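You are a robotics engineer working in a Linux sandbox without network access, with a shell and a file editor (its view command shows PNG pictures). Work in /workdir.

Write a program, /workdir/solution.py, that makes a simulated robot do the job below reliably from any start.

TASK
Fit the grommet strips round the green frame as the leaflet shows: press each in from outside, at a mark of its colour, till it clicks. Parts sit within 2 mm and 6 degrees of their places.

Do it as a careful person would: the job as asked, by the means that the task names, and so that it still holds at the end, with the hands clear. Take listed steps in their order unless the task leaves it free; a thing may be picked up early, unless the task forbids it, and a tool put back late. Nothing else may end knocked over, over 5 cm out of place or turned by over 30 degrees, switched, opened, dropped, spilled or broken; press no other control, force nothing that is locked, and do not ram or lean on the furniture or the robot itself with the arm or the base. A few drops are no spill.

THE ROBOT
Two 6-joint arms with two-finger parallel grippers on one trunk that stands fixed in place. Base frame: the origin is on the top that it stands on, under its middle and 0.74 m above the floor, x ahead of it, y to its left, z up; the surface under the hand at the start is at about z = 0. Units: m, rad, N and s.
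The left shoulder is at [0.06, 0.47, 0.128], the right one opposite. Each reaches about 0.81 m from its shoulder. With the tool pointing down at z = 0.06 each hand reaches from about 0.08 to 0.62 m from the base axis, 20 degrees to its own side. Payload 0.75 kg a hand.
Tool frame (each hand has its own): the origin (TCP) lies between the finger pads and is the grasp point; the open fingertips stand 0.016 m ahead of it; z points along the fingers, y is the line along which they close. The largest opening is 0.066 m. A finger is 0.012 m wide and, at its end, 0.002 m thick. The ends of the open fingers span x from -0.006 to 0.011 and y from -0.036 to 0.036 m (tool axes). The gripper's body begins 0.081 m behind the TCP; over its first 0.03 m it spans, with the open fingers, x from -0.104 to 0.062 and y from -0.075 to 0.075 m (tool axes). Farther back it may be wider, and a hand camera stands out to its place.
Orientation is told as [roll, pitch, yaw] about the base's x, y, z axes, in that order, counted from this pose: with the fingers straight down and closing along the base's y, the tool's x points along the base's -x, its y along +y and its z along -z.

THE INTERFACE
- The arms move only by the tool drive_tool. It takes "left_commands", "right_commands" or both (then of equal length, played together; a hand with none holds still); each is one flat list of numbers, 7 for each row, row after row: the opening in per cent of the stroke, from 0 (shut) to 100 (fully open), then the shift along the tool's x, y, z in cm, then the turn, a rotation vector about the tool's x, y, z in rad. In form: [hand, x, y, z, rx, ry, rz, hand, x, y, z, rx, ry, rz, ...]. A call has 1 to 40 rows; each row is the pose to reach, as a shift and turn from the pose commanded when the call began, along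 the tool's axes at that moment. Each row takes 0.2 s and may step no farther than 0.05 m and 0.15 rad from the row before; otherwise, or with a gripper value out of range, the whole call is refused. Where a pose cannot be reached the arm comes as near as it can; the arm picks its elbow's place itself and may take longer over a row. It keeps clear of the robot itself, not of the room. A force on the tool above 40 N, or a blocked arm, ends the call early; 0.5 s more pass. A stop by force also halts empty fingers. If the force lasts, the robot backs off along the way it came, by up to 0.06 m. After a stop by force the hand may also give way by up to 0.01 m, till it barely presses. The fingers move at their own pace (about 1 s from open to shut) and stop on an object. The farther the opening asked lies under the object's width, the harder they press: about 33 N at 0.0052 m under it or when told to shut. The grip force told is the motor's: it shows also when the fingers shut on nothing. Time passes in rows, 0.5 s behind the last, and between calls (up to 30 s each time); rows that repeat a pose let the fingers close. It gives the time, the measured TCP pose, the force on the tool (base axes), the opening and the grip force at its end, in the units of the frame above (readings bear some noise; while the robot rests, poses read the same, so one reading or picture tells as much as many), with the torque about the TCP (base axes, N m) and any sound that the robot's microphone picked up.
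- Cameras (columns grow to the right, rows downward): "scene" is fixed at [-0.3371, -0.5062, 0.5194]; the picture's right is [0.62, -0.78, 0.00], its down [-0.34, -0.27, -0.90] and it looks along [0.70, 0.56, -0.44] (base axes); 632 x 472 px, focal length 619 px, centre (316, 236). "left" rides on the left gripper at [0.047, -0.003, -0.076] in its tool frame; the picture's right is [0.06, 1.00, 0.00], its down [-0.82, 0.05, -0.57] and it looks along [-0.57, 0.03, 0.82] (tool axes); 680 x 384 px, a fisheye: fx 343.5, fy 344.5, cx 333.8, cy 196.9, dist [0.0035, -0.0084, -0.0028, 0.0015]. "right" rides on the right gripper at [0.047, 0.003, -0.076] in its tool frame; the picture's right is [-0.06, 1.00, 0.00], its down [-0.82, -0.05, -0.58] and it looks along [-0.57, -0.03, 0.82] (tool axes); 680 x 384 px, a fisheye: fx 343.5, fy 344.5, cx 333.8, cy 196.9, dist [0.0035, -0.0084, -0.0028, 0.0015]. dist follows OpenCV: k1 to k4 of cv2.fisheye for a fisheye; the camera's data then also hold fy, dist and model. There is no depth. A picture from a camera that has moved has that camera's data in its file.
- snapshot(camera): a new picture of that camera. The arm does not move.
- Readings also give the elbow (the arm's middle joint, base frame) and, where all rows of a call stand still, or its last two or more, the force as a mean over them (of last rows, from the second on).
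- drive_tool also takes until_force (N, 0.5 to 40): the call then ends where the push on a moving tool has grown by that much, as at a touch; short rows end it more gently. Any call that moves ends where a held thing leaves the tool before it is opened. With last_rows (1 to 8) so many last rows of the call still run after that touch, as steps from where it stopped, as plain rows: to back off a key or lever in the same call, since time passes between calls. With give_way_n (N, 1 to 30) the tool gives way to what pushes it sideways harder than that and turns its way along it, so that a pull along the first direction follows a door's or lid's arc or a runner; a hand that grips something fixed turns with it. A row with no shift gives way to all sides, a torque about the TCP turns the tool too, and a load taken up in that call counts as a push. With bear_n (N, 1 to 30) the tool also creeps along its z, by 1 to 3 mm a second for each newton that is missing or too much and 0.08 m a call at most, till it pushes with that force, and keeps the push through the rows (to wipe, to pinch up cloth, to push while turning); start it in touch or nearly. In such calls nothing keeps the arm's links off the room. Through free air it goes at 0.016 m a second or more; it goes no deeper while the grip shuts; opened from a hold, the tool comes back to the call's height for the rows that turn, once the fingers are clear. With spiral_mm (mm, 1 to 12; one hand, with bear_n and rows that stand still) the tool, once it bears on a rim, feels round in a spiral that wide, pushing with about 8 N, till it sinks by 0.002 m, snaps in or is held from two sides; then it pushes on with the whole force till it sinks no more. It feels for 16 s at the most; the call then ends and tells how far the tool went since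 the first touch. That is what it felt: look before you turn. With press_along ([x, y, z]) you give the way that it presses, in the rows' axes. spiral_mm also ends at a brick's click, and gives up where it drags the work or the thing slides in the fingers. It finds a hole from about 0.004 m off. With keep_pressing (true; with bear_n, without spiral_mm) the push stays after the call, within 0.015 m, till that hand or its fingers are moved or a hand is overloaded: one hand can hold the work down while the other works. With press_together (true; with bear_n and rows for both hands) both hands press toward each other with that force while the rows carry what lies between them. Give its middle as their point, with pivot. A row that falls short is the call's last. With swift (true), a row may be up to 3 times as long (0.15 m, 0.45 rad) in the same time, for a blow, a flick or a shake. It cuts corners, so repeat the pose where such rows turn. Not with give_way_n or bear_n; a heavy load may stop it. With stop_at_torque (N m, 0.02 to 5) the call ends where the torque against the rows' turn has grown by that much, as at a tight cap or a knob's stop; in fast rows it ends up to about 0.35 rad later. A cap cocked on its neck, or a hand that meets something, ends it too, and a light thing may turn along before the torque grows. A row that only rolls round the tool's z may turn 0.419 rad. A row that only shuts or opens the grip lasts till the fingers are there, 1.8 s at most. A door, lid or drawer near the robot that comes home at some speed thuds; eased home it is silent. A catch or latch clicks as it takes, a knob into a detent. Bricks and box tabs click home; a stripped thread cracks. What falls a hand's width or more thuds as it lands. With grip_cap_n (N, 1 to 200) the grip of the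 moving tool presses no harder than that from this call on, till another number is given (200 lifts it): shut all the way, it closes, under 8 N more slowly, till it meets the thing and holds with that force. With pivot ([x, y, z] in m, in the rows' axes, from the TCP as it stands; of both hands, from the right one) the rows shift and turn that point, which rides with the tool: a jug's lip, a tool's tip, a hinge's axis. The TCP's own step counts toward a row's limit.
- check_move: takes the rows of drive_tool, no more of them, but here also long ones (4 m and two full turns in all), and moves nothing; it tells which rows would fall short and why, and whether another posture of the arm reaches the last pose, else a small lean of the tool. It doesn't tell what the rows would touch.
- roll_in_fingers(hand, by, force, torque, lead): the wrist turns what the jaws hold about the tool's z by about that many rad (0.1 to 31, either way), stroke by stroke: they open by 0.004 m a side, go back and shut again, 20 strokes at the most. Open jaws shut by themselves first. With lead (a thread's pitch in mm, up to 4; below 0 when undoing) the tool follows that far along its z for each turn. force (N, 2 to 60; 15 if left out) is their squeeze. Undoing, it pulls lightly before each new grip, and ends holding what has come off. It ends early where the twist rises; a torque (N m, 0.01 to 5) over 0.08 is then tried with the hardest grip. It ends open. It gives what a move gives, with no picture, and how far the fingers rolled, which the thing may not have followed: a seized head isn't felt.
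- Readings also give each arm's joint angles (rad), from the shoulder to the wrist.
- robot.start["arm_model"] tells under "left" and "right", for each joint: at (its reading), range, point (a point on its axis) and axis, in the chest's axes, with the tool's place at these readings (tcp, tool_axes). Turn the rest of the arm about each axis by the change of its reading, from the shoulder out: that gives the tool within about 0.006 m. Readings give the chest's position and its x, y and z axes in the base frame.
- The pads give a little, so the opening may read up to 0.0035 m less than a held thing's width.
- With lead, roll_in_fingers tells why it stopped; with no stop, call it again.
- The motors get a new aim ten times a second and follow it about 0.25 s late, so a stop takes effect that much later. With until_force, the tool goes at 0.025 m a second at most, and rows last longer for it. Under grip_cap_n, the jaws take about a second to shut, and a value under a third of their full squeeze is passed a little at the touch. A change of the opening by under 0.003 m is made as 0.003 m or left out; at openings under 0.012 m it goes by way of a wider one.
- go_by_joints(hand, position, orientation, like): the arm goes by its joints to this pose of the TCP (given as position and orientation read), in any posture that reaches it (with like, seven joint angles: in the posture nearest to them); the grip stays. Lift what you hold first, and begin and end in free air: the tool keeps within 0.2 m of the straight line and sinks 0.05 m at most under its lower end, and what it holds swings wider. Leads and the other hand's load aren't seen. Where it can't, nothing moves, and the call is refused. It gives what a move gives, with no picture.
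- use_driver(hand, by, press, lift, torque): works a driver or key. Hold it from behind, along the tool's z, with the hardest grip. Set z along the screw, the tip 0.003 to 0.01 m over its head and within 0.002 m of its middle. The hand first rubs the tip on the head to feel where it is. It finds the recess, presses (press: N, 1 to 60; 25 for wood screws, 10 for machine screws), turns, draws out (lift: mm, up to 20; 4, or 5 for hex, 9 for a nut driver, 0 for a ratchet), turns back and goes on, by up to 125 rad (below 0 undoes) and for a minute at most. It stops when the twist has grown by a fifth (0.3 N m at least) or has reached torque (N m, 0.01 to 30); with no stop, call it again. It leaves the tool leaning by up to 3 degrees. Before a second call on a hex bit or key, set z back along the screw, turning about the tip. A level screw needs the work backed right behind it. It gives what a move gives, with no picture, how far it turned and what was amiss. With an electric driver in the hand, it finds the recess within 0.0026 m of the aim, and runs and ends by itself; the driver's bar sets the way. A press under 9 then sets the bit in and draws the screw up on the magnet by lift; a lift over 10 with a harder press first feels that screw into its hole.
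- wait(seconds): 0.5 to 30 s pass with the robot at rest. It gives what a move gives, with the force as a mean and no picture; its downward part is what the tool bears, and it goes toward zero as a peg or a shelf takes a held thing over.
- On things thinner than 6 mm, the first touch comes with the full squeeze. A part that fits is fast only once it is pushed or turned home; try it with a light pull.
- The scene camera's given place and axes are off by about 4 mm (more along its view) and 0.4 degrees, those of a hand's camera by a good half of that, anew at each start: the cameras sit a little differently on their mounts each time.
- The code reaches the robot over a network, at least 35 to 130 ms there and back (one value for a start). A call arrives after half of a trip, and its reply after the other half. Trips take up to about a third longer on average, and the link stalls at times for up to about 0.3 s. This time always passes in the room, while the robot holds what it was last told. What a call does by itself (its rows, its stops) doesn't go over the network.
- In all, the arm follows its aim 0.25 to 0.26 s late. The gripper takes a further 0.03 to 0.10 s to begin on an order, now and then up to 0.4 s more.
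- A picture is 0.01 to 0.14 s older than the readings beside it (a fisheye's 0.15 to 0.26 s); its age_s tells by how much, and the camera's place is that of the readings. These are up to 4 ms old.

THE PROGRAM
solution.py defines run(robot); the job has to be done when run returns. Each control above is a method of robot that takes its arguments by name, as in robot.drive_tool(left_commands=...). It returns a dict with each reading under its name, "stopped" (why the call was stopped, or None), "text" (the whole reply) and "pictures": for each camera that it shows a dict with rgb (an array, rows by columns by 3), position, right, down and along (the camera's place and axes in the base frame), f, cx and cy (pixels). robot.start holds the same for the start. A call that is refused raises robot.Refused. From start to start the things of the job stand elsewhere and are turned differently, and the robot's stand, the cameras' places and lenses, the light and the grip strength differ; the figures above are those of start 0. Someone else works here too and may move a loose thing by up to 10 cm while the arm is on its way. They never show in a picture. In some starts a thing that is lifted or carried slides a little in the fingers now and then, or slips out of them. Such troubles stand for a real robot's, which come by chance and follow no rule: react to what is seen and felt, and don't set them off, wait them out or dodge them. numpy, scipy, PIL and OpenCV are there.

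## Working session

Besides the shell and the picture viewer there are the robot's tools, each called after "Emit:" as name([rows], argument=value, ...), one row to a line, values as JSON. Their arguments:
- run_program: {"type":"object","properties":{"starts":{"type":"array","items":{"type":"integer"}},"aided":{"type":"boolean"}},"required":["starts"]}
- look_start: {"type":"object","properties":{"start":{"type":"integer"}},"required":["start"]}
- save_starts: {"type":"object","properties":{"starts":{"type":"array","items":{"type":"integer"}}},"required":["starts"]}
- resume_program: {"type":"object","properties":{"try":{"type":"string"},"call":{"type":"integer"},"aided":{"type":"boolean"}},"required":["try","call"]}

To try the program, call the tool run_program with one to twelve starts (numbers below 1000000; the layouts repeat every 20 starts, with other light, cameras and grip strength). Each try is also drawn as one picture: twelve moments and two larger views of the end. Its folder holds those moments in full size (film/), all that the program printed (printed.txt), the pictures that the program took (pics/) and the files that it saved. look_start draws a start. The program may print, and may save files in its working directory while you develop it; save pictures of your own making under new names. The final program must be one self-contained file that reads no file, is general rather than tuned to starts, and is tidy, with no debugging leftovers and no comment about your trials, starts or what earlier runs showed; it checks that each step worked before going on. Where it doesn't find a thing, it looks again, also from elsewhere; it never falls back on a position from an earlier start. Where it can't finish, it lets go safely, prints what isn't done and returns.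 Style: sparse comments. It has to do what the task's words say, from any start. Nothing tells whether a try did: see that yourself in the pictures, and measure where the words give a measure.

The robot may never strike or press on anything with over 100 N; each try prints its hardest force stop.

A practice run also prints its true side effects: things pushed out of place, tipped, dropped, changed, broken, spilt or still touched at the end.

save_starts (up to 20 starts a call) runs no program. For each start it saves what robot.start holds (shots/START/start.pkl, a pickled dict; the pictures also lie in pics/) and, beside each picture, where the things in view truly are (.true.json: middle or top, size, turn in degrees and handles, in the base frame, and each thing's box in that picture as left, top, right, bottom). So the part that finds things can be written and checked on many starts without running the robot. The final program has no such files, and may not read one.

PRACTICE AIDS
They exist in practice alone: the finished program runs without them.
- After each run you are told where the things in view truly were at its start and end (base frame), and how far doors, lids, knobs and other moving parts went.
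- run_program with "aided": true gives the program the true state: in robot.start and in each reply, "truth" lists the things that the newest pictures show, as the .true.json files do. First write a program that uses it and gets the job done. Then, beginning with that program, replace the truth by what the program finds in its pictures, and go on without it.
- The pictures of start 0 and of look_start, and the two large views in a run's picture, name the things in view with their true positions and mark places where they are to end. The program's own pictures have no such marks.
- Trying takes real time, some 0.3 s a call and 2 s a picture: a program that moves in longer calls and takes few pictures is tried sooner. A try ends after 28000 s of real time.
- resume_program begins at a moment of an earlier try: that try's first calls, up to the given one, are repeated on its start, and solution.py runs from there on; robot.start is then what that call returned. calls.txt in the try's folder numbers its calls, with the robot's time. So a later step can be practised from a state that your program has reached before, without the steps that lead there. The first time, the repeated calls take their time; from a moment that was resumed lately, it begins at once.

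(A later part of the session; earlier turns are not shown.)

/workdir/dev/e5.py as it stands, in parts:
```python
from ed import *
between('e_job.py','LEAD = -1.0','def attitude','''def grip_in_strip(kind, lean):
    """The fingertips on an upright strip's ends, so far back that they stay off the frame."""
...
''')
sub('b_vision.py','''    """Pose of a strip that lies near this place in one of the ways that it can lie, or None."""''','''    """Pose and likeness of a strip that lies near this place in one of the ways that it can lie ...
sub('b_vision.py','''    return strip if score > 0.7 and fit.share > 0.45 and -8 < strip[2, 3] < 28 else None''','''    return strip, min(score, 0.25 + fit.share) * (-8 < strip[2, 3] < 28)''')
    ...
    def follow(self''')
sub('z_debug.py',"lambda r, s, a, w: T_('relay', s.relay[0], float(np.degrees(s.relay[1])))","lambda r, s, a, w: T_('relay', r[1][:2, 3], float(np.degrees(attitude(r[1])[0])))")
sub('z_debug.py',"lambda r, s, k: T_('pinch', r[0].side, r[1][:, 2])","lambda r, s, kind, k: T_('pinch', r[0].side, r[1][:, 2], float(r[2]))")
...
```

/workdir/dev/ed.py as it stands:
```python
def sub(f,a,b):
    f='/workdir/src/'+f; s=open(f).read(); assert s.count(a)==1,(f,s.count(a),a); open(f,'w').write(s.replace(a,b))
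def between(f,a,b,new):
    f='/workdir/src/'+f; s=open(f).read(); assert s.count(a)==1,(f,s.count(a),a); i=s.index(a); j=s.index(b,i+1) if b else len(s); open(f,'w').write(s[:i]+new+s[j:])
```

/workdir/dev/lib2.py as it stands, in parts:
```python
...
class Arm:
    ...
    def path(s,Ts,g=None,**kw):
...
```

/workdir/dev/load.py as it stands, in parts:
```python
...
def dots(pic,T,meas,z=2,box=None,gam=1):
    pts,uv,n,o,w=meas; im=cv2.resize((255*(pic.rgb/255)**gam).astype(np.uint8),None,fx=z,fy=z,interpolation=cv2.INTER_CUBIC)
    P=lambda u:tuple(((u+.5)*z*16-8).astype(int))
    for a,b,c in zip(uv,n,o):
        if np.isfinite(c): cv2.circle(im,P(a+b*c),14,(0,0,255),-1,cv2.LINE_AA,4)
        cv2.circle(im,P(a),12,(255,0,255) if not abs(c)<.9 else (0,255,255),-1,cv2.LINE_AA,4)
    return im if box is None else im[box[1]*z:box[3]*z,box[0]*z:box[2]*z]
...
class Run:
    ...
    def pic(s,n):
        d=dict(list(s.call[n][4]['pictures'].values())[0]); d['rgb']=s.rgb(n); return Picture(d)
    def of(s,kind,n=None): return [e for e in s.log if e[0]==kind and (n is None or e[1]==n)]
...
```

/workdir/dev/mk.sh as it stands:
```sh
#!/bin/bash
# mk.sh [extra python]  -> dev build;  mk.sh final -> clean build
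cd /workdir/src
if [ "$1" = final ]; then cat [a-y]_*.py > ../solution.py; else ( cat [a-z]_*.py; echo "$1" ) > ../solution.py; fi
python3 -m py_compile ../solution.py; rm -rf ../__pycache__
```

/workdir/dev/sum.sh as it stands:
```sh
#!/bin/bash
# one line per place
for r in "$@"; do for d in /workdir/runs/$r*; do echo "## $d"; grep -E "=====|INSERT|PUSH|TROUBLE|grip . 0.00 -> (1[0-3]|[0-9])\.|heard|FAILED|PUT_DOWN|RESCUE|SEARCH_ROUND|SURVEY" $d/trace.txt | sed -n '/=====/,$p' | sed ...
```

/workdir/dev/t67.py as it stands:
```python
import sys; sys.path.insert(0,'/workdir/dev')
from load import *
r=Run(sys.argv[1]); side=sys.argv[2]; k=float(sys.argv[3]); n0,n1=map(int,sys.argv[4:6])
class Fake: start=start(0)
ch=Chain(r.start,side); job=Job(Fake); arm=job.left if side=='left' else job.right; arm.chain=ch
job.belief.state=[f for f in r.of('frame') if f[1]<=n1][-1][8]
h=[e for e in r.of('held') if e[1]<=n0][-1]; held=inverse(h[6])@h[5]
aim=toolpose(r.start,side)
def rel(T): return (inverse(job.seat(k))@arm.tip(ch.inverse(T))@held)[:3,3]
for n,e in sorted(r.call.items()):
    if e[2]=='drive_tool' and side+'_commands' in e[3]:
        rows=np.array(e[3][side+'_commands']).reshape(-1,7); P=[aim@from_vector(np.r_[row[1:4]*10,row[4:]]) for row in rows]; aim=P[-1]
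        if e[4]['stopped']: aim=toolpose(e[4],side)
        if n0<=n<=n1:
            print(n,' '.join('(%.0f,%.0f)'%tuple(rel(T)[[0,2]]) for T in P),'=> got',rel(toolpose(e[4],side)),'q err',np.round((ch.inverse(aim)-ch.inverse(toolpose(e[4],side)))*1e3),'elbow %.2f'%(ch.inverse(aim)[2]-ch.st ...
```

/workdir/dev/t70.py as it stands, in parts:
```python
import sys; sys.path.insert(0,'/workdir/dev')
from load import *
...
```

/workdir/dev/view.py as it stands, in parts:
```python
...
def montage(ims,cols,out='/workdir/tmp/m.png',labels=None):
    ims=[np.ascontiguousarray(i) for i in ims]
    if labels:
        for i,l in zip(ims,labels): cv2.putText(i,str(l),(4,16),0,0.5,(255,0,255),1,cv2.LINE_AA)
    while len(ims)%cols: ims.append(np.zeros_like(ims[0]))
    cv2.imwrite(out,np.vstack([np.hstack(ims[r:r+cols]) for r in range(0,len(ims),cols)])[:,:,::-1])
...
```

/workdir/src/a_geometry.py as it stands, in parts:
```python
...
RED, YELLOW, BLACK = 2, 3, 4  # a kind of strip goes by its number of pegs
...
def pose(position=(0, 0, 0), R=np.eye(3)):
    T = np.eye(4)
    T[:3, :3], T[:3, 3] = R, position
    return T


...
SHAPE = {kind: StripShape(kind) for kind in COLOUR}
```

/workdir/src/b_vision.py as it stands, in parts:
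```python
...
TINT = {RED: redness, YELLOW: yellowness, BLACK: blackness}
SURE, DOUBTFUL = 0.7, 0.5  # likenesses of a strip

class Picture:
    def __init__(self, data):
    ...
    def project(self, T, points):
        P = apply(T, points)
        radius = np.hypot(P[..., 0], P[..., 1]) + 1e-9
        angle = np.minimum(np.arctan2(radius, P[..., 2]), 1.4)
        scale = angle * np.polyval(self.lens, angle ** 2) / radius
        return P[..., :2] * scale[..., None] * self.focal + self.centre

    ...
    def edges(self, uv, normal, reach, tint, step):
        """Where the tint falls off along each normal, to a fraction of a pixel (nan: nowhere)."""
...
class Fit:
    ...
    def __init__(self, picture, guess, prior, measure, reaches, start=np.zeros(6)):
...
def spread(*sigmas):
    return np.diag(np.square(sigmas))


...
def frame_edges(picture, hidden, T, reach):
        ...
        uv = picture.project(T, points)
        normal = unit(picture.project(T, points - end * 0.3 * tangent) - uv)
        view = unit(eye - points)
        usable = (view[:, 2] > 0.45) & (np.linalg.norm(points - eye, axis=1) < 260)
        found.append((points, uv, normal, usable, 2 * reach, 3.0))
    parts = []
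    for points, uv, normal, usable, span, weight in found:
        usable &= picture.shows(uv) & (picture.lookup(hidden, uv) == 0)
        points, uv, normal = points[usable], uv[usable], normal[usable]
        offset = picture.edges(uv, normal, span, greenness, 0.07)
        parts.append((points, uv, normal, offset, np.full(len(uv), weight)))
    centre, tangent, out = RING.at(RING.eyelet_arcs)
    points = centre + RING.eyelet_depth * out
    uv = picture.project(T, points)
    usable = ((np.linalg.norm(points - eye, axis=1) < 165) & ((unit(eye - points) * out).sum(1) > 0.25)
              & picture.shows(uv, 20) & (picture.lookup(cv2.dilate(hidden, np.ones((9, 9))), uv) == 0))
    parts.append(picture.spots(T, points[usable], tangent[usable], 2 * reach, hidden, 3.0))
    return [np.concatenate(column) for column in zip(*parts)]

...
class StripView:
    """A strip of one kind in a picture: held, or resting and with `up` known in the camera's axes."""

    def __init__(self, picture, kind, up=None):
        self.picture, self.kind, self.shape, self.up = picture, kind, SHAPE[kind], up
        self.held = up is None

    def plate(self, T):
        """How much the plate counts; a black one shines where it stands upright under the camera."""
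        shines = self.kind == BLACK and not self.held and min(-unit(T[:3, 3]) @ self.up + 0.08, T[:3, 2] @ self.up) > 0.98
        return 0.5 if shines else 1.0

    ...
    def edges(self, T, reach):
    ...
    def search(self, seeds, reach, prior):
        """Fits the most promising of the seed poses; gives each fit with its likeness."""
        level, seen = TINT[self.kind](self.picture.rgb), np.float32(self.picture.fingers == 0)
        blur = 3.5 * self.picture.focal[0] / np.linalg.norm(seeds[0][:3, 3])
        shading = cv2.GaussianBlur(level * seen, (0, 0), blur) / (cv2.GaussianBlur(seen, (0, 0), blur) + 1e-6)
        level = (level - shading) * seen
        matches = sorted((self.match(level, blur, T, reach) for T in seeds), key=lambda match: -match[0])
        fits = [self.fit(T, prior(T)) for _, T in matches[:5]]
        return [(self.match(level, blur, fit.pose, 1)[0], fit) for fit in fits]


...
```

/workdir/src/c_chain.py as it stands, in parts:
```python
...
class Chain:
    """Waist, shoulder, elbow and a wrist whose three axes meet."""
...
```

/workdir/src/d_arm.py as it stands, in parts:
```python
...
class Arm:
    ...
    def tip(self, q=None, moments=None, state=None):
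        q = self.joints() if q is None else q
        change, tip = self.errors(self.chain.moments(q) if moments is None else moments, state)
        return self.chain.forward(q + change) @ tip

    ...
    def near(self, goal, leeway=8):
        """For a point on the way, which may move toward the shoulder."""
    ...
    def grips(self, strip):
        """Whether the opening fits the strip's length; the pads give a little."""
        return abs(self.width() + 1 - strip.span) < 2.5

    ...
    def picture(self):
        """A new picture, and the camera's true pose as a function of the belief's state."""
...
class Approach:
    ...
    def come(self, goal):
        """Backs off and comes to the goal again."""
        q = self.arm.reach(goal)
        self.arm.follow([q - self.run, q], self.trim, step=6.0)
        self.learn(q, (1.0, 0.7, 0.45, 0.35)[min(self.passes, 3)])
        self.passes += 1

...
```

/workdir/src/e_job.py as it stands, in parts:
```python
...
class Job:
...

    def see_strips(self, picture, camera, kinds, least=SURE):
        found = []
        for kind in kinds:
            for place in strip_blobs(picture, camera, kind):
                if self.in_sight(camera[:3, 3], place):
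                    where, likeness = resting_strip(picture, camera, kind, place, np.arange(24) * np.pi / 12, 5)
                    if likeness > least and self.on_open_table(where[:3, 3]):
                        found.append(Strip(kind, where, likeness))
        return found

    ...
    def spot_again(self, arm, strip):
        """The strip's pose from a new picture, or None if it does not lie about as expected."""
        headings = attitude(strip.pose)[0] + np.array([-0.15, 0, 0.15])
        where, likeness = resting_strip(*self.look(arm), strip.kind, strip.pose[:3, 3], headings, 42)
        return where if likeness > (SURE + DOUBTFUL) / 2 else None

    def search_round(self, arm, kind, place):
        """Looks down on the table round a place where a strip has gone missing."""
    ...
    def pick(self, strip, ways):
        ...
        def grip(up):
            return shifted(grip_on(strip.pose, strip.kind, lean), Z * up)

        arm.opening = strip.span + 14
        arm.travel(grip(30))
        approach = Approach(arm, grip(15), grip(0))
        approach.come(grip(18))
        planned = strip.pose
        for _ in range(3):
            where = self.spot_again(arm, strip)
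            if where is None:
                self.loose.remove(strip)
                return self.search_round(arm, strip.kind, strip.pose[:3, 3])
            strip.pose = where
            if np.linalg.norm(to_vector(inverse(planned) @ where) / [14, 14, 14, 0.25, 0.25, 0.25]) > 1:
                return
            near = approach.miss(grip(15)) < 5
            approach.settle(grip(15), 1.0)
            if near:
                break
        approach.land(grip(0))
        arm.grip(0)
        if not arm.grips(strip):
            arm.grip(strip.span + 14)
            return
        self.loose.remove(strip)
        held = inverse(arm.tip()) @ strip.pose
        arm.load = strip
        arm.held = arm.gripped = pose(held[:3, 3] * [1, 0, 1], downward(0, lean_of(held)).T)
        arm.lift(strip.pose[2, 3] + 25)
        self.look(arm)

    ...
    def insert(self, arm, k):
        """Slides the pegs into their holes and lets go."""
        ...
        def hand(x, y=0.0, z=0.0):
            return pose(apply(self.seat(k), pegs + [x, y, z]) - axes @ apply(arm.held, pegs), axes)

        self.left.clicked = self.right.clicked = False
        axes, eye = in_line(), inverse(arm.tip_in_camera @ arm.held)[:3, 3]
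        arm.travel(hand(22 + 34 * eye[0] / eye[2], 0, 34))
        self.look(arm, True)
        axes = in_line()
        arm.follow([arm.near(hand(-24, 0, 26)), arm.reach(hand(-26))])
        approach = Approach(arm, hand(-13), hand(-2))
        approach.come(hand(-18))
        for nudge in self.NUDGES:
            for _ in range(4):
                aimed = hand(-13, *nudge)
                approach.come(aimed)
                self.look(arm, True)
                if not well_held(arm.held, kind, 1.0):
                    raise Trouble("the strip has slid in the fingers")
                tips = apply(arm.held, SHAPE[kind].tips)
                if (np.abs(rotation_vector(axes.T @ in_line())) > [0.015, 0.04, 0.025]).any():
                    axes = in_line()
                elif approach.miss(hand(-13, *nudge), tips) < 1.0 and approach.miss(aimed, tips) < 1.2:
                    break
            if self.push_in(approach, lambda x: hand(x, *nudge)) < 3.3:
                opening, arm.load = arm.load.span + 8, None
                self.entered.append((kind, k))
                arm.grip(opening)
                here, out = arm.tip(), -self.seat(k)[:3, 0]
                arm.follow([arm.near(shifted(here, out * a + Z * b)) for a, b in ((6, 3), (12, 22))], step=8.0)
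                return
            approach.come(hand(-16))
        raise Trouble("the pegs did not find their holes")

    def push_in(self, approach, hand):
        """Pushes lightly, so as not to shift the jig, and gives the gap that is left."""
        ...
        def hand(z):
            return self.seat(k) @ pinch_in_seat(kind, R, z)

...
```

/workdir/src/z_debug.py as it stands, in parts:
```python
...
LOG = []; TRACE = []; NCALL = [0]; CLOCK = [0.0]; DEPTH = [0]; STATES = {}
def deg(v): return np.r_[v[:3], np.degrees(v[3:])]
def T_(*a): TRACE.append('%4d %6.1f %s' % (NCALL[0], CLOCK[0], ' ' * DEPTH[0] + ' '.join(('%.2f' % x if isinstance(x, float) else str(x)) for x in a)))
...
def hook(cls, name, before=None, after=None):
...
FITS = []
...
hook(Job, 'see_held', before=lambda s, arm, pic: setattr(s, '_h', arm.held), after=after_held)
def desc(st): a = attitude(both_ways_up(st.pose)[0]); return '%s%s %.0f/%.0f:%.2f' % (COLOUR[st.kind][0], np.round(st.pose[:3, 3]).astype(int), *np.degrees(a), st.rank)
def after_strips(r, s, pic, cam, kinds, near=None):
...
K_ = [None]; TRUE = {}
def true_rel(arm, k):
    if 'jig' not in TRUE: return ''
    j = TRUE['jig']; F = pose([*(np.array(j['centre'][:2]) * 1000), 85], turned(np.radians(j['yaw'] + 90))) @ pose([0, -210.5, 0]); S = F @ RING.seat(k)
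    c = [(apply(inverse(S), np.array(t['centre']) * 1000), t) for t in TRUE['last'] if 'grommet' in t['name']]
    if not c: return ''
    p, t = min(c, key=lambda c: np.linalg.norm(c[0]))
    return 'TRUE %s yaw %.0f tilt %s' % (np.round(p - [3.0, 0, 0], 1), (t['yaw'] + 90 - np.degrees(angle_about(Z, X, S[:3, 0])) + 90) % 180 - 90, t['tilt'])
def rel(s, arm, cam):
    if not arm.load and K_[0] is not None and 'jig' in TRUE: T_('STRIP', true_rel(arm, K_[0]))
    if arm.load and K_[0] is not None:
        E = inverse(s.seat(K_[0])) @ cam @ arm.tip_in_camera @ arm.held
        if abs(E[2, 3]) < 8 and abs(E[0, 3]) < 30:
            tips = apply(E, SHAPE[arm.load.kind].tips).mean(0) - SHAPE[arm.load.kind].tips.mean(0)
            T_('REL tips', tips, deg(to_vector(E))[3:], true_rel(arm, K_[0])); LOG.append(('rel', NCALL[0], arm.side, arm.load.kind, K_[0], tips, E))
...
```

```bash
cd /workdir; cat > /tmp/p.py <<'E'
import sys; sys.path.insert(0,'/workdir/dev')
from ed import *
sub('b_vision.py','SURE, DOUBTFUL = 0.7, 0.5','SURE, DOUBTFUL = 0.6, 0.42')
sub('b_vision.py','blur = 3.5 * self','blur = (3.5 if self.kind == BLACK else 9.0) * self')
sub('e_job.py','likeness > (SURE + DOUBTFUL) / 2','likeness > 0.47')
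sub('b_vision.py','''    def __init__(self, picture, kind, up=None):
        self.picture, self.kind, self.shape, self.up = picture, kind, SHAPE[kind], up
        self.held = up is None
''','''    def __init__(self, picture, kind, up=None, pegs_hidden=False):
        self.picture, self.kind, self.shape = picture, kind, SHAPE[kind]
        self.up, self.held, self.pegs_hidden = up, up is None, pegs_hidden
''')
sub('b_vision.py','''        points, uv, normal = points[usable], uv[usable], normal[usable]
        weight = np.where(points[:, 0] > self.shape.sag + 0.2, 3.0, 3 * self.plate(T) ** 2)
''','''        on_peg = points[:, 0] > self.shape.sag + 0.2
        usable &= ~(on_peg & self.pegs_hidden)
        points, uv, normal = points[usable], uv[usable], normal[usable]
        weight = np.where(on_peg[usable], 3.0, 3 * self.plate(T) ** 2)
''')
sub('e_job.py','''    def see_strips(''','''    def kept_its_place(self, arm):
        """Whether a strip whose pegs are out of sight still sits in the fingers as it did."""
        view = StripView(arm.picture()[0], arm.load.kind, pegs_hidden=True)
        fit = view.fit(arm.tip_in_camera @ arm.held, spread(1.0, 0.3, 0.5, 0.01, 0.04, 0.01))
        return fit.share > 0.6 and np.linalg.norm(fit.change / [2, 2, 2, 0.1, 0.12, 0.1]) < 1

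    def see_strips(''')
sub('e_job.py','''            if self.push_in(approach, lambda x: hand(x, *nudge)) < 3.3:
                opening, arm.load''','''            entered = self.push_in(approach, lambda x: hand(x, *nudge)) < 3.3
            pushes_in += entered
            if entered and (pushes_in > 3 or self.kept_its_place(arm)):
                opening, arm.load''')
sub('e_job.py','''        approach.come(hand(-18))
        for nudge''','''        approach.come(hand(-18))
        pushes_in = 0
        for nudge''')
sub('e_job.py','arm.near(hand(-24, 0, 26))','arm.near(hand(-24, 0, 32))')
sub('e_job.py','''        if not arm.grips(strip):
            arm.grip(strip.span + 14)
            return
        self.loose.remove(strip)
''','''        self.loose.remove(strip)
        if not arm.grips(strip):
            arm.grip(strip.span + 14)
            return self.search_round(arm, strip.kind, strip.pose[:3, 3])
''')
sub('z_debug.py','''def desc(st)''','''hook(Job, 'kept_its_place', after=lambda r, s, arm: (T_('KEPT', r, deg(FITS[-1].change), FITS[-1].support, FITS[-1].share, true_rel(arm, K_[0])), LOG.append(('kept', NCALL[0], arm.side, arm.load.kind, arm.tip_in_camera @ arm.held, FITS[-1].pose, arm.tip_in_camera))))
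hook(Arm, 'travel', after=lambda r, s, g, *a: T_('travel', s.side[0], (s.tip() - g)[:3, 3], 'droop', s.droop * 1e3))
def desc(st)''')
E
python3 /tmp/p.py; dev/mk.sh "PLACES = [PLACES[i] for i in (0,1,6,10)]"
```

```text
(no output)
```

Emit:
run_program(starts=[6,11], aided=true)

```text
start 6: the program ran to its end; ended at 520 s after 221 calls; force stops 0; side effects: none; picture: runs/037_start6/film.png
truly, at the start (base frame, m): frame jig middle [0.36, 0.246, 0.049], turned -95.0 degrees; short grommet strip middle [0.255, -0.364, 0.013], turned -89.0 degrees; short grommet strip middle [0.254, -0.302, 0.013], turned -89.0 degrees; medium grommet strip middle [0.313, -0.363, 0.013], turned -89.0 degrees; medium grommet strip middle [0.312, -0.301, 0.013], turned -89.0 degrees; long grommet strip middle [0.37, -0.351, 0.013], turned -89.0 degrees; long grommet strip middle [0.369, -0.269, 0.013], turned -89.0 degrees; long grommet strip middle [0.367, -0.187, 0.013], turned -89.0 degrees; long grommet strip middle [0.415, -0.35, 0.013], turned -89.0 degrees; long grommet strip middle [0.414, -0.268, 0.013], turned -89.0 degrees; long grommet strip middle [0.412, -0.186, 0.013], turned -89.0 degrees; medium grommet strip middle [0.311, -0.239, 0.013], turned -89.0 degrees; medium grommet strip middle [0.31, -0.177, 0.013], turned -89.0 degrees; short grommet strip middle [0.253, -0.24, 0.013], turned -89.0 degrees; short grommet strip middle [0.252, -0.178, 0.013], turned -89.0 degrees; grommet strip board middle [0.321, -0.27, 0.006], turned -89.0 degrees
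truly, at the end (base frame, m): frame jig middle [0.36, 0.246, 0.049], turned -95.0 degrees; short grommet strip middle [0.255, -0.364, 0.013], turned -89.0 degrees; short grommet strip middle [0.254, -0.302, 0.013], turned -89.0 degrees; medium grommet strip middle [0.313, -0.363, 0.013], turned -89.0 degrees; medium grommet strip middle [0.312, -0.301, 0.013], turned -89.0 degrees; long grommet strip middle [0.37, -0.351, 0.013], turned -89.0 degrees; long grommet strip middle [0.441, -0.01, 0.085], turned 71.0 degrees; long grommet strip middle [0.367, -0.187, 0.013], turned -89.0 degrees; long grommet strip middle [0.415, -0.35, 0.013], turned -89.0 degrees; long grommet strip middle [0.411, -0.057, 0.085], turned 44.0 degrees; long grommet strip middle [0.412, -0.186, 0.013], turned -89.0 degrees; medium grommet strip middle [0.311, -0.239, 0.013], turned -89.0 degrees; medium grommet strip middle [0.449, 0.041, 0.085], turned 90.0 degrees; short grommet strip middle [0.253, -0.24, 0.013], turned -89.0 degrees; short grommet strip middle [0.42, 0.124, 0.085], turned 132.0 degrees; grommet strip board middle [0.321, -0.27, 0.006], turned -89.0 degrees
calls 221 sim 519.7 real 218 cpu 14 done 4 troubles 0

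start 11: the program ran to its end; ended at 1028 s after 481 calls; force stops 0; side effects: none; picture: runs/037_start11/film.png
truly, at the start (base frame, m): frame jig middle [0.34, 0.259, 0.049], turned -90.0 degrees; short grommet strip middle [0.255, -0.363, 0.013], turned -92.0 degrees; short grommet strip middle [0.258, -0.301, 0.013], turned -92.0 degrees; medium grommet strip middle [0.313, -0.365, 0.013], turned -92.0 degrees; medium grommet strip middle [0.316, -0.303, 0.013], turned -92.0 degrees; long grommet strip middle [0.371, -0.357, 0.013], turned -92.0 degrees; long grommet strip middle [0.374, -0.275, 0.013], turned -92.0 degrees; long grommet strip middle [0.378, -0.193, 0.013], turned -92.0 degrees; long grommet strip middle [0.416, -0.359, 0.013], turned -92.0 degrees; long grommet strip middle [0.419, -0.277, 0.013], turned -92.0 degrees; long grommet strip middle [0.423, -0.195, 0.013], turned -92.0 degrees; medium grommet strip middle [0.319, -0.242, 0.013], turned -92.0 degrees; medium grommet strip middle [0.321, -0.18, 0.013], turned -92.0 degrees; short grommet strip middle [0.26, -0.239, 0.013], turned -92.0 degrees; short grommet strip middle [0.263, -0.177, 0.013], turned -92.0 degrees; grommet strip board middle [0.326, -0.273, 0.006], turned -92.0 degrees
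truly, at the end (base frame, m): frame jig middle [0.338, 0.258, 0.049], turned -91.0 degrees; short grommet strip middle [0.255, -0.363, 0.013], turned -92.0 degrees; short grommet strip middle [0.258, -0.301, 0.013], turned -92.0 degrees; medium grommet strip middle [0.313, -0.365, 0.013], turned -92.0 degrees; medium grommet strip middle [0.316, -0.303, 0.013], turned -92.0 degrees; long grommet strip middle [0.371, -0.357, 0.013], turned -92.0 degrees; long grommet strip middle [0.434, 0.007, 0.085], turned 75.0 degrees; long grommet strip middle [0.378, -0.193, 0.013], turned -92.0 degrees; long grommet strip middle [0.407, -0.042, 0.085], turned 47.0 degrees; long grommet strip middle [0.419, -0.277, 0.013], turned -92.0 degrees; long grommet strip middle [0.423, -0.195, 0.013], turned -92.0 degrees; medium grommet strip middle [0.439, 0.058, 0.085], turned 93.0 degrees; medium grommet strip middle [0.321, -0.18, 0.013], turned -92.0 degrees; short grommet strip middle [0.26, -0.239, 0.013], turned -92.0 degrees; short grommet strip middle [0.405, 0.139, 0.085], turned 136.0 degrees; grommet strip board middle [0.326, -0.273, 0.006], turned -92.0 degrees
The black strip for hole 29: the strip has fallen out of its holes.
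The black strip for hole 29: the pegs did not find their holes.
calls 481 sim 1028.2 real 490 cpu 27 done 4 troubles 2
```

```bash
cd /workdir; W=400 dev/sum.sh 037; grep -h KEPT runs/037*/trace.txt | sed 's/  */ /g'; grep -h "travel" runs/037_start6/trace.txt | sed 's/  */ /g' | awk 'NR%3==0' | head -14; awk '/===== black 29/,/fallen/' runs/037_start11/trace.txt | sed -n '/INSERT/,$p' | grep -v ' frame . True\| ways\|travel' | sed 's/  */ /g' | cut -c1-150 | head -70
```

```text
## /workdir/runs/037_start11

22 50 black 23 v l P2.61 @0.37 *snap w12.30
73 175 black 29 r P2.21 P2.57 @-0.11 P7.65 @-0.11 Pinf @-0.26 P2.59 @-0.25 w8.70 w8.70 SR [the strip has fallen out of its holes] RESCUE w12.60 SR r P7.90 @0.05 P10.11 @0.06 P10.17 @0.06 P10.64 @0.06 P2.46 @0.05 P10.71 @0.05 P8.73 @0.05 P10.27 @0.05 [the pegs did not find their holes] v r P10.78 P2.48 P2.30 P9.93 P2.39 P10.59 P2.31 @-0.18 *snap w12.30
341 729 yellow 17.50 v l P1.93 @0.16 *snap w11.70
390 844 red 8 v l P10.33 @-0.12 P10.72 @-0.12 P9.82 @-0.12 P9.72 P2.92 @-0.12 *snap w11.10

## /workdir/runs/037_start6

24 59 black 23 v l P1.10 @0.44 *snap w12.60
76 183 black 29 r P1.80 *snap w12.60
112 267 yellow 17.50 v l P2.28 @0.31 *snap w11.50
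161 381 red 8 v l P1.51 *snap w11.10

 59 130.0 KEPT True [ 0.01 0.01 0. -0.02 0.01 0.09] 30.00 1.00 TRUE [-2. 1.6 0. ] yaw -0 tilt 89
 99 228.0 KEPT False [ 0.16 0.05 0.32 -0.12 8.16 0.05] 96.00 0.73 TRUE [-0.9 2. 0. ] yaw -0 tilt 89
 113 252.3 KEPT False [ 0.15 0.01 0.44 -0.14 9.39 0.14] 105.00 0.80 TRUE [-0.9 2. 0. ] yaw -0 tilt 91
 145 314.9 KEPT True [-0.06 0.03 0.22 -0.1 4.79 0.04] 108.00 0.84 TRUE [-0.9 1.6 0. ] yaw -0 tilt 89
 233 505.6 KEPT False [ 0.4 0.02 0.14 -0.01 7.77 -0. ] 96.00 0.73 TRUE [-0.9 1.6 0. ] yaw -0 tilt 89
 294 630.5 KEPT False [-0.04 0.03 0.51 -0.08 7.38 0.21] 99.00 0.77 TRUE [-0.9 1.6 0. ] yaw -0 tilt 89
 303 647.2 KEPT False [ 0.06 0.04 0.44 -0. 7.33 0.11] 108.00 0.84 TRUE [-0.2 2.3 0. ] yaw -0 tilt 89
 319 676.8 KEPT False [ 0.11 0.06 0.35 -0.06 7.44 0.11] 105.00 0.81 TRUE [-0.9 1.6 0. ] yaw -0 tilt 89
 379 813.2 KEPT True [ 0.07 0.02 0.05 -0.08 1.42 0.14] 63.00 0.88 TRUE [-0.3 0.8 0. ] yaw 0 tilt 90
 469 997.0 KEPT True [-0.17 0.01 0.21 -0.02 0.55 0.04] 102.00 0.87 TRUE [-0.4 1. 0. ] yaw -0 tilt 90
 64 150.9 KEPT True [-0.01 -0. 0. 0. 0. -0.02] 33.00 1.00 TRUE [-3.5 -1.1 0. ] yaw -0 tilt 88
 100 232.4 KEPT True [ 0.08 -0.02 0.18 0.01 3.94 0.04] 90.00 0.70 TRUE [-2.3 -1.5 0. ] yaw -0 tilt 89
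 150 348.5 KEPT True [-0.11 0.03 0. -0.07 -0.01 0.23] 24.00 1.00 TRUE [-4.4 -0.8 0. ] yaw 0 tilt 90
 206 478.1 KEPT True [-0.38 0.02 0.58 -0. -0.44 0.05] 108.00 0.90 TRUE [-2.4 0.8 0. ] yaw -0 tilt 89
 4 11.2 travel l [-0.1 1.34 -4.09] droop [-0.67 -1.03]
 10 24.1 travel l [-5.59 5.02 -2.43] droop [-1.98 1.12]
 15 39.3 travel r [-0.2 -0.48 -3.2 ] droop [-0.95 0.13]
 21 54.1 travel r [-0.14 -0.39 -0.41] droop [-0.93 -0.36]
 33 82.6 travel r [ 1.12 -2.39 -2.12] droop [-0.98 -0.04]
 53 135.6 travel l [-0.48 3.34 -2.9 ] droop [-1.86 -0.35]
 78 193.3 travel r [1.38 1.72 0.69] droop [-0.76 0.35]
 113 272.1 travel r [ 0.9 -2.55 -0.2 ] droop [-1.31 1.82]
 128 311.8 travel l [ 1.06 3.99 -5.38] droop [-2.01 0.05]
 162 386.1 travel l [ 0.09 -1.46 -1.37] droop [-2.09 0.89]
 178 421.0 travel r [-1.59 -0.36 -0.93] droop [-0.58 0.04]
 209 487.9 travel l [ 0.72 3.16 -3.97] droop [-2.15 -0.18]
 82 194.6 INSERT right 29
 84 201.7 held [-6.19 0.12 -1.6 ] lean -0.13 lead -0.48 d [ 0.36 -0.04 -0.34 0.22 -0.51 -0.01] 225.00 0.89
 86 207.1 come [-1.6 1.09 -1.5 ] trim [ 0 -6 7 7 -11 2]
 87 210.2 come [ 0.21 -1.09 0.27] trim [ 0 -11 17 8 -16 -1]
 88 210.2 held [-6.14 0.11 -1.64] lean -0.14 lead -0.47 d [-0.03 0.01 -0.04 -0.07 0.78 -0.04] 246.00 0.98
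 88 210.2 REL tips [-11.8 -1.56 -0.38] [ 0.02 0.76 -0.22] TRUE [-10.9 1.1 0. ] yaw -0 tilt 89
 89 214.1 come [0.03 1.47 0.61] trim [ -1 -6 9 8 -12 -2]
 90 214.1 held [-6.1 0.14 -1.69] lean -0.14 lead -0.41 d [-0.05 -0.02 0.06 0.07 -0.11 0.14] 240.00 0.95
 90 214.1 REL tips [-12.09 1.31 0.53] [ 0.05 0.76 -0.12] TRUE [-11.5 3.3 0. ] yaw -0 tilt 89
 91 217.6 come [ 0.07 0.43 -2.62] trim [ -1 -8 9 9 -12 -2]
 92 217.6 held [-6.09 0.13 -1.71] lean -0.14 lead -0.38 d [-0.02 0.01 0.06 -0.02 -0.43 -0.02] 252.00 1.00
 92 217.6 REL tips [-11.9 0.03 -2.97] [0.42 0.33 0.1 ] TRUE [-10.8 2.5 -3. ] yaw -0 tilt 89
 93 221.1 come [ 0.79 -0.18 0.21] trim [ -1 -9 10 9 -13 -2]
 94 221.1 held [-6.11 0.12 -1.68] lean -0.14 lead -0.43 d [ 0.03 -0. -0.07 0.06 0.37 -0.06] 240.00 0.95
 94 221.1 REL tips [-11.25 -0.34 -0.12] [0.13 0.59 0.07] TRUE [-10.1 1.8 0. ] yaw -0 tilt 89
 95 222.6 advance [-2.2 0.52 0.61] F [ 0.1 -1.7 -5. ]
 96 224.9 press 5 0 x -2.07 [0.06 0.5 ] F [ 8.5 2.5 -4.4]
 97 226.4 press 2 0 x -2.21 [-0.33 0.42] F [14.9 13.2 1.6]
 98 228.0 press 0 0 x -2.31 [0.15 0.43] F [11.1 13.6 1.2]
 98 228.0 PUSH gap 2.21 lead -0.43 lean -0.14
 99 228.0 KEPT False [ 0.16 0.05 0.32 -0.12 8.16 0.05] 96.00 0.73 TRUE [-0.9 2. 0. ] yaw -0 tilt 89
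 100 231.8 come [-1.14 0.19 -0.71] trim [ -1 -9 10 9 -13 -2]
 101 234.9 come [-0.74 -0.72 1.04] trim [ 0 -9 12 9 -14 -1]
 102 234.9 held [-6.25 0.08 -1.55] lean -0.12 lead -0.50 d [ 0.1 0.03 0.04 -0.07 -1.49 -0.15] 261.00 0.97
 102 234.9 REL tips [-12.76 -0.9 1.05] [-0.1 -0.93 -0.22] TRUE [-12.3 1.2 1. ] yaw -0 tilt 91
 103 238.4 come [-0.98 0.3 -1.03] trim [ 1 -10 11 8 -14 -1]
 104 238.4 held [-6.23 0.08 -1.59] lean -0.11 lead -0.44 d [-0.03 -0. 0.08 -0.09 -0.48 -0. ] 276.00 1.00
 104 238.4 REL tips [-12.97 0.01 -1.23] [ 0.12 -1.44 -0.2 ] TRUE [-12.2 2.6 -1. ] yaw -0 tilt 91
 105 241.9 come [0.26 0.17 1.08] trim [ 0 -8 10 9 -13 0]
 106 241.9 held [-6.23 0.07 -1.59] lean -0.11 lead -0.47 d [ 0.01 0.01 -0.04 0.03 0.42 -0.05] 246.00 0.90
 106 241.9 REL tips [-11.87 -0.02 0.87] [-0.15 -0.89 -0.16] TRUE [-10.8 2.5 1. ] yaw -0 tilt 91
 107 245.4 come [-0.61 -0.8 1.57] trim [ 1 -7 10 9 -12 0]
 108 245.4 held [-6.24 0.07 -1.58] lean -0.11 lead -0.47 d [ 0. -0. -0. 0.04 -0.04 0.03] 258.00 0.96
 108 245.4 REL tips [-12.81 -0.78 1.45] [-0.35 -0.92 -0.2 ] TRUE [-12.3 1.2 1. ] yaw -0 tilt 91
 109 246.9 advance [-3.06 -0.14 -0.07] F [13.6 14.5 1.2]
 110 249.2 press 5 0 x -2.62 [-0.08 0.48] F [ 7.9 2. -4.1]
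 111 250.6 press 2 0 x -2.57 [0.16 0.53] F [ 3.2 -2.4 -6.7]
 112 252.3 press 0 0 x -2.65 [0.42 0.6 ] F [-6.8 -8.2 -9.1]
 112 252.3 PUSH gap 2.57 lead -0.47 lean -0.11
 113 252.3 KEPT False [ 0.15 0.01 0.44 -0.14 9.39 0.14] 105.00 0.80 TRUE [-0.9 2. 0. ] yaw -0 tilt 91
 114 256.2 come [ 0.75 1.21 -0.22] trim [ 0 -7 9 8 -13 0]
 115 259.3 come [ 0.33 -0.15 -0.43] trim [ 0 -9 12 8 -15 0]
 116 259.3 held [-6.26 0.11 -1.57] lean -0.11 lead -0.47 d [ 0.01 -0.03 0.04 0.05 -0.45 0.11] 258.00 0.93
 116 259.3 REL tips [-11.67 -0.02 0.34] [ 0.34 -1.4 -0.24] TRUE [-10.8 2.5 0. ] yaw -0 tilt 92
 117 260.8 advance [-3.55 -0.64 0.12] F [13.3 13.8 2.2]
 118 263.0 press 5 0 x -8.44 [0.28 0.25] F [ 8.5 0.5 -6. ]
 119 264.5 press 5 0.70 x -7.64 [1.12 2.28] F [ -5.8 -15.4 -10.8]
 120 267.0 press 0 0 x -7.46 [0.86 2.02] F [ 7.2 8.2 -0.4]
 120 267.0 PUSH gap 7.65 lead -0.47 lean -0.11
 121 270.5 come [ 0.36 -0.89 0.61] trim [ 0 -9 13 8 -15 2]
 122 273.7 come [-1.51 -0.75 -0.23] trim [ 2 -10 15 7 -15 2]
 123 273.7 held [-5.39 0.12 -2.08] lean -0.26 lead -0.51 d [-0.62 0. -0.33 -0.12 8.74 0.07] 231.00 1.00
 123 273.7 REL tips [-15.04 -1.81 -2.81] [-0.06 7.22 -0.15] TRUE [-14.4 0.6 -2. ] yaw -0 tilt 82
 124 277.6 come [ 0.52 -0.51 0.42] trim [ 1 -9 14 8 -13 0]
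 125 277.6 held [-5.44 0.13 -2.03] lean -0.26 lead -0.57 d [ 0.05 -0.01 -0.04 0. 0.03 0.02] 198.00 0.85
 125 277.6 REL tips [-11.46 -0.33 -0.29] [-0.42 0.07 -0.79] TRUE [-10.8 2.5 -1. ] yaw -0 tilt 89
 126 281.9 come [-0.74 0.12 -0.12] trim [ 1 -9 13 8 -13 1]
 127 281.9 held [-5.46 0.11 -2.01] lean -0.26 lead -0.62 d [ 0.03 0.01 -0.04 0.07 0.17 0. ] 231.00 1.00
 127 281.9 REL tips [-13.41 -0.28 -1.1 ] [ 0.06 0.25 -1.03] TRUE [-12.2 2.6 -1. ] yaw -0 tilt 89
 128 284.6 advance [-0.43 0.15 0.8 ] F [9.6 9.5 0.5]
 129 286.4 press 2 0 x -3.39 [-0.15 0.91] F [ 8.7 4.7 -2. ]
 130 288.4 press 5 0 x -3.31 [-0.46 1.04] F [19.7 12. 0.9]
 131 289.7 press 5 -0.50 x -3.31 [-0.49 1.13] F [18. 11.1 -0.8]
 132 291.1 press 5 0.50 x -1.08 [3.15 0.92] F [ 0.7 -7.2 -6.5]
 133 293.4 press 0 0 x -1.30 [3.05 0.89] F [-1.2 -3. -6. ]
 133 293.4 PUSH gap inf lead -0.62 lean -0.26
 134 297.1 come [ 0.93 1.44 -0.31] trim [ 1 -10 14 7 -16 0]
 135 300.1 come [ 0.52 -0.43 1.16] trim [ 0 -9 15 8 -16 -1]
 136 300.1 held [-5.39 0.13 -2.07] lean -0.25 lead -0.43 d [-0.1 -0.01 0.14 0.03 -0.91 0.07] 231.00 0.99
 136 300.1 REL tips [-12.88 -4.21 2.59] [ 0.14 -0.56 0.56] TRUE [-12.4 -3.6 2. ] yaw -0 tilt 90
```

```bash
cd /workdir; awk '$1>=137 && $1<=175' runs/037_start11/trace.txt | grep -v ' ways\|travel\| come\|held' | sed 's/  */ /g' | cut -c1-150 | head -60; cat > dev/t71.py <<'E'
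import sys; sys.path.insert(0,'/workdir/dev')
from load import *
ims=[]
for a in sys.argv[1:]:
    name,n=a.split(':'); r=Run(name); n=int(n); p=r.pic(n)
    e=r.of('kept',n)[0]; T=e[4]; v=StripView(p,e[3],pegs_hidden=True)
    c=p.project(T,np.array([3.,0,0])).astype(int); box=(c[0]-75,c[1]-40,c[0]+75,c[1]+40)
    ims.append(dots(p,T,v.edges(T,4),z=4,box=box,gam=.6))
montage(ims,2)
E
python3 dev/t71.py 037_start11:99 037_start11:145 037_start11:59 037_start6:100 037_start11:379 037_start11:469
```

```text
 138 303.7 frame r True [-0.24 -0.84 -0.19 -0.02 0. 0.34] 82.00 0.73 m2 0
 138 303.7 REL tips [-11.79 -0.87 1.48] [-0.18 -0.57 0.53] TRUE [-11.6 -0.1 1. ] yaw 1 tilt 90
 139 306.0 advance [-0.74 0.3 -0.61] F [13.3 14.1 0.3]
 140 307.9 press 2 0 x -2.70 [ 0.24 -0.65] F [ 9.2 5.9 -3.4]
 141 309.7 press 5 0 x -2.65 [ 0.02 -0.64] F [ 9.7 2.3 -4.6]
 142 311.0 press 5 -0.50 x -2.65 [ 0.02 -0.64] F [ 9.9 3.1 -3.2]
 143 312.4 press 5 0.50 x -2.58 [-0.08 -0.65] F [17.2 11.3 -0.9]
 144 314.9 press 0 0 x -2.08 [ 1.05 -0.69] F [ 7.3 6.2 -3.5]
 144 314.9 PUSH gap 2.59 lead -0.44 lean -0.25
 145 314.9 KEPT True [-0.06 0.03 0.22 -0.1 4.79 0.04] 108.00 0.84 TRUE [-0.9 1.6 0. ] yaw -0 tilt 89
 146 316.9 grip r 43.84 -> 43.80
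 147 319.4 PRESS_HOME
 147 319.4 pinch right [ 0. -0.39 -0.92] 1.60
 150 327.6 frame r True [-0.68 -2.37 -1.79 -0.34 0.16 -0.12] 17.00 0.81 m2 3
 150 327.6 STRIP TRUE [ 13.9 -52.8 0. ] yaw 28 tilt 90
 151 329.5 advance [ 0.67 -0.9 -0.47] F [1.2 1.4 2.5]
 151 329.5 landed [ 0.36 -1.11 0.36]
 152 331.6 grip r 0.00 -> 8.70
 153 333.4 grip r 32.00 -> 31.80
 156 337.7 frame r True [-0.58 -0.58 0.78 0.11 -0.04 0.01] 27.00 1.00 m2 1
 156 337.7 STRIP TRUE [ 13.9 -52.8 0. ] yaw 28 tilt 90
 159 347.1 advance [1.67 0.31 1.45] F [0. 1. 3.1]
 160 350.8 landed [-0.66 1. -0.54]
 161 352.8 grip r 0.00 -> 8.70
 162 354.9 grip r 32.00 -> 31.50
 163 356.1 SEARCH_ROUND
 165 359.0 frame r True [-1.62 -1.91 0.29 -0.13 0.12 -0.13] 94.00 1.00 m2 3
 165 359.0 STRIP TRUE [ 13.9 -52.8 0. ] yaw 28 tilt 90
 165 359.0 strips 1 b[441 -60 6] -173/0:0.78
 165 359.0 TROUBLE press_home the strip has fallen out of its holes
 165 359.0 CLEAR_HANDS
 165 359.0 PICK
 165 359.0 plan_grip b[441 -60 6] -173/0:1.28 None
 165 359.0 RESCUE
 165 359.0 plan_rescue b[441 -60 6] -173/0:1.28 right [ 0. 0.52 -0.85] 30.70
 170 372.4 spot [ 1.7 -0.46 -0.91 0.15 -0.15 -0.1 ] 0.71
 172 377.4 advance [ 0.2 -0.16 0.65] F [-7. -5.9 2.3]
 173 379.5 grip r 0.00 -> 12.60
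```

View /workdir/tmp/m.png

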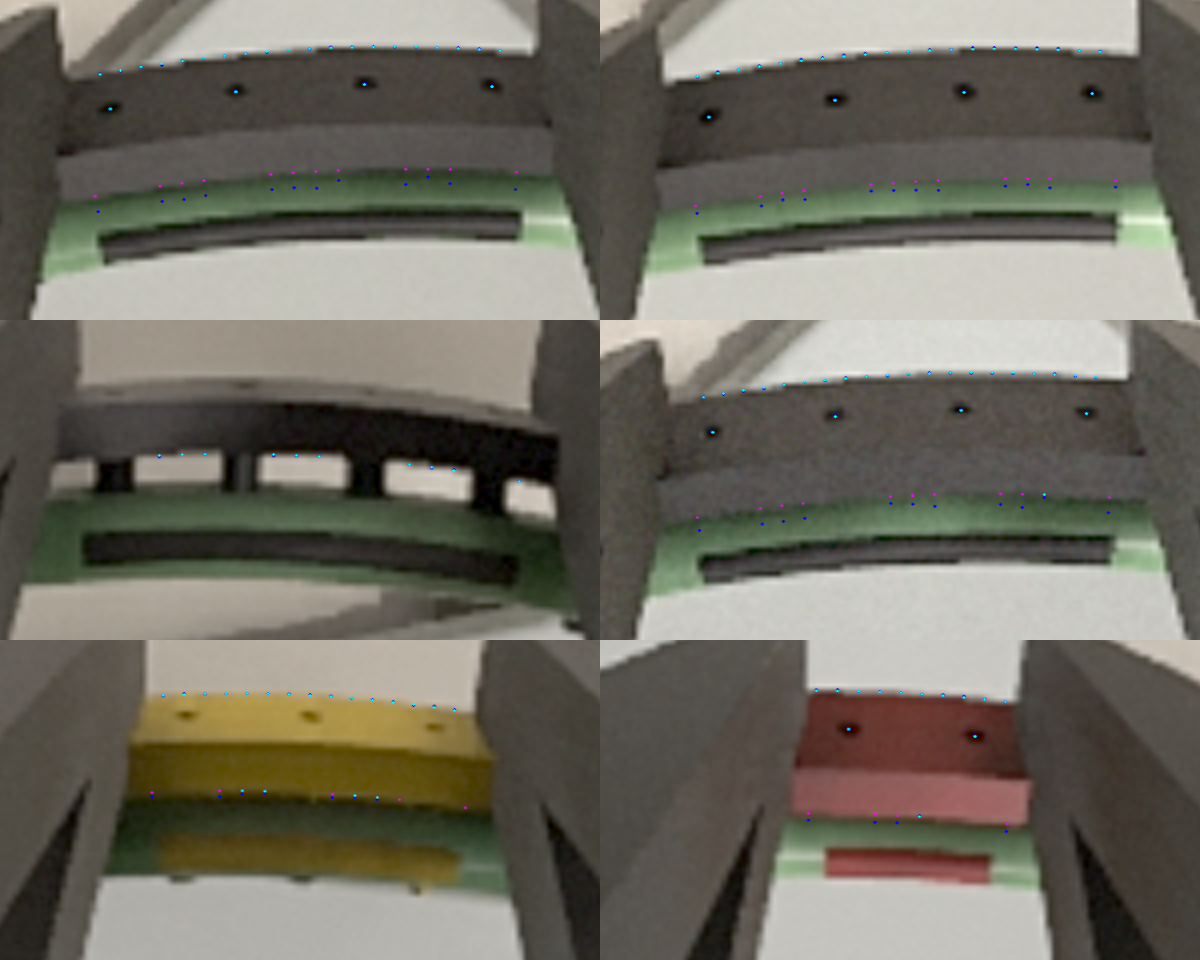

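```bash
cd /workdir; sed -i "s/'(%.0f,%.0f)'%tuple(rel(T)\[\[0,2\]\])/'(%.0f,%.0f,%.0f)'%tuple(rel(T))/" dev/t67.py; python3 dev/t67.py 037_start11 right 29 139 148 | cut -c1-330
```

```text
139 (-5,1,14) (-1,1,14) (-1,1,14) => got [-6.74  0.21  0.68] q err [  6. -35.  21.  10. -11.   5.] elbow 0.65
140 (2,1,14) (6,1,14) (10,2,14) (13,2,15) (13,2,15) (13,2,15) => got [-2.7   0.09  0.62] q err [ 22. -33.  19.  20.  -8.  -1.] elbow 0.65
141 (17,2,15) (20,2,15) (23,3,15) (27,3,15) (27,3,15) (27,3,15) => got [-2.65 -0.12  0.63] q err [ 43. -35.  21.  28.  -9.  -0.] elbow 0.65
142 (27,3,15) (27,3,15) (27,3,15) => got [-2.65 -0.12  0.63] q err [ 43. -35.  22.  28. -11.  -1.] elbow 0.65
143 (27,2,17) (27,2,19) (27,2,19) (27,2,19) => got [-2.58 -0.2   0.62] q err [ 43. -34.   8.  28.  -4.   1.] elbow 0.64
144 (23,1,18) (20,1,17) (16,1,17) (13,1,16) (9,1,15) (5,1,15) (2,1,14) (2,1,14) (2,1,14) => got [-2.08  0.96  0.57] q err [  1. -30.  13.  16.  -6.  -2.] elbow 0.65
146 (2,1,14) (2,1,14) (2,1,14) (2,1,14) (2,1,14) => got [-1.07  3.    1.47] q err [  2. -26.   7.  11. -11.  -1.] elbow 0.65
147 (-1,2,11) (-3,3,8) (-9,3,11) (-9,4,6) (-9,4,2) (-11,4,8) (-13,4,15) (-15,4,21) (-15,4,21) => got [-12.77   4.44  20.7 ] q err [ -7.  -6.  11.   6. -11.   3.] elbow 0.56
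148 (-12,5,18) (-12,5,30) (-11,7,44) (-10,5,43) (-8,4,43) (-7,4,43) (-6,2,42) (-5,1,42) (-4,1,42) (-4,-0,42) (-3,-1,42) (-2,-2,42) (-1,-3,42) (-0,-3,42) (0,-4,42) (1,-4,42) (2,-5,42) (3,-5,42) (3,-5,27) (3,-5,25) (3,-5,25) => got [-0.93 -5.75 27.27] q err [  4.  -1.  10.   7. -10.   2.] elbow 1.14
```

```bash
cd /workdir; cat > dev/t72.py <<'E'
import sys,re; sys.path.insert(0,'/workdir/dev')
from load import *
rows=[]; pushes=[]
for d in sorted(glob.glob('/workdir/runs/03[2-9]_*')+glob.glob('/workdir/runs/04*')):
    if d.split('/')[-1][:3]<sys.argv[1]: continue
    r=Run(d.split('/')[-1]); ch={s:Chain(r.start,s) for s in ('left','right')}
    come={e[1]:e for e in r.of('come')}; ins=False
    for l in open(d+'/trace.txt'):
        n=int(l[:4])
        if 'INSERT' in l: ins=True; first=True; k=l.split()[-1]; nc=0
        elif 'PRESS_HOME' in l or 'TROUBLE' in l: ins=False
        elif ins and ' come ' in l:
            e=come[n]; el=e[4][2]-ch[e[2]].straight; v=np.array(re.search(r'\[(.*?)\]',l).group(1).split(),float); nc+=1
            if e[8]>2: rows.append((el,*v))
        elif ins and 'REL tips' in l: rel=np.array(re.search(r'\[(.*?)\]',l).group(1).split(),float)
        elif ins and 'PUSH gap' in l:
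            g=float(l.split()[4]); pushes.append((el,g<4,first,float(l.split()[-1]),rel[1],rel[2],nc)); first=False
rows=np.array(rows); P=np.array(pushes,float)
for a,b in zip((0,.7,.9,1.2,1.6,2),(.7,.9,1.2,1.6,2,3)):
    m=(rows[:,0]>=a)&(rows[:,0]<b); p=P[(P[:,0]>=a)&(P[:,0]<b)]; f=p[p[:,2]>0]
    print(a,b,m.sum(),'rms y,z',np.sqrt((rows[m,2:]**2).mean(0)),'first pushes',len(f),'ok %.2f'%f[:,1].mean(),'all',len(p),'ok %.2f'%p[:,1].mean())
for a,b in zip((-.4,-.1,.1,.3),(-.1,.1,.3,.7)):
    f=P[(P[:,3]>=a)&(P[:,3]<b)&(P[:,2]>0)]; print('lean',a,b,len(f),'ok %.2f'%f[:,1].mean())
for a in np.arange(-2,2,.5):
    f=P[(P[:,5]>=a)&(P[:,5]<a+.5)]; g=P[(P[:,4]>=a)&(P[:,4]<a+.5)]; print(a,'z',len(f),'ok %.2f'%f[:,1].mean(),'  y',len(g),'ok %.2f'%g[:,1].mean())
E
python3 dev/t72.py 032 2>/dev/null
```

```text
0 0.7 108 rms y,z [0.7  0.93] first pushes 32 ok 0.72 all 56 ok 0.64
0.7 0.9 56 rms y,z [0.63 0.76] first pushes 22 ok 0.77 all 37 ok 0.59
0.9 1.2 73 rms y,z [0.63 0.89] first pushes 20 ok 0.65 all 37 ok 0.54
1.2 1.6 49 rms y,z [0.71 0.63] first pushes 31 ok 0.87 all 37 ok 0.81
1.6 2 39 rms y,z [0.56 0.48] first pushes 28 ok 0.79 all 35 ok 0.80
2 3 4 rms y,z [0.65 0.61] first pushes 1 ok 0.00 all 1 ok 0.00
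lean -0.4 -0.1 100 ok 0.76
lean -0.1 0.1 11 ok 0.82
lean 0.1 0.3 6 ok 0.67
lean 0.3 0.7 15 ok 0.87
-2.0 z 5 ok 0.40   y 2 ok 0.50
-1.5 z 13 ok 0.31   y 9 ok 0.67
-1.0 z 18 ok 0.56   y 30 ok 0.50
-0.5 z 58 ok 0.64   y 60 ok 0.73
0.0 z 52 ok 0.83   y 52 ok 0.71
0.5 z 37 ok 0.76   y 41 ok 0.66
1.0 z 12 ok 0.58   y 7 ok 0.71
1.5 z 5 ok 0.80   y 1 ok 1.00
```

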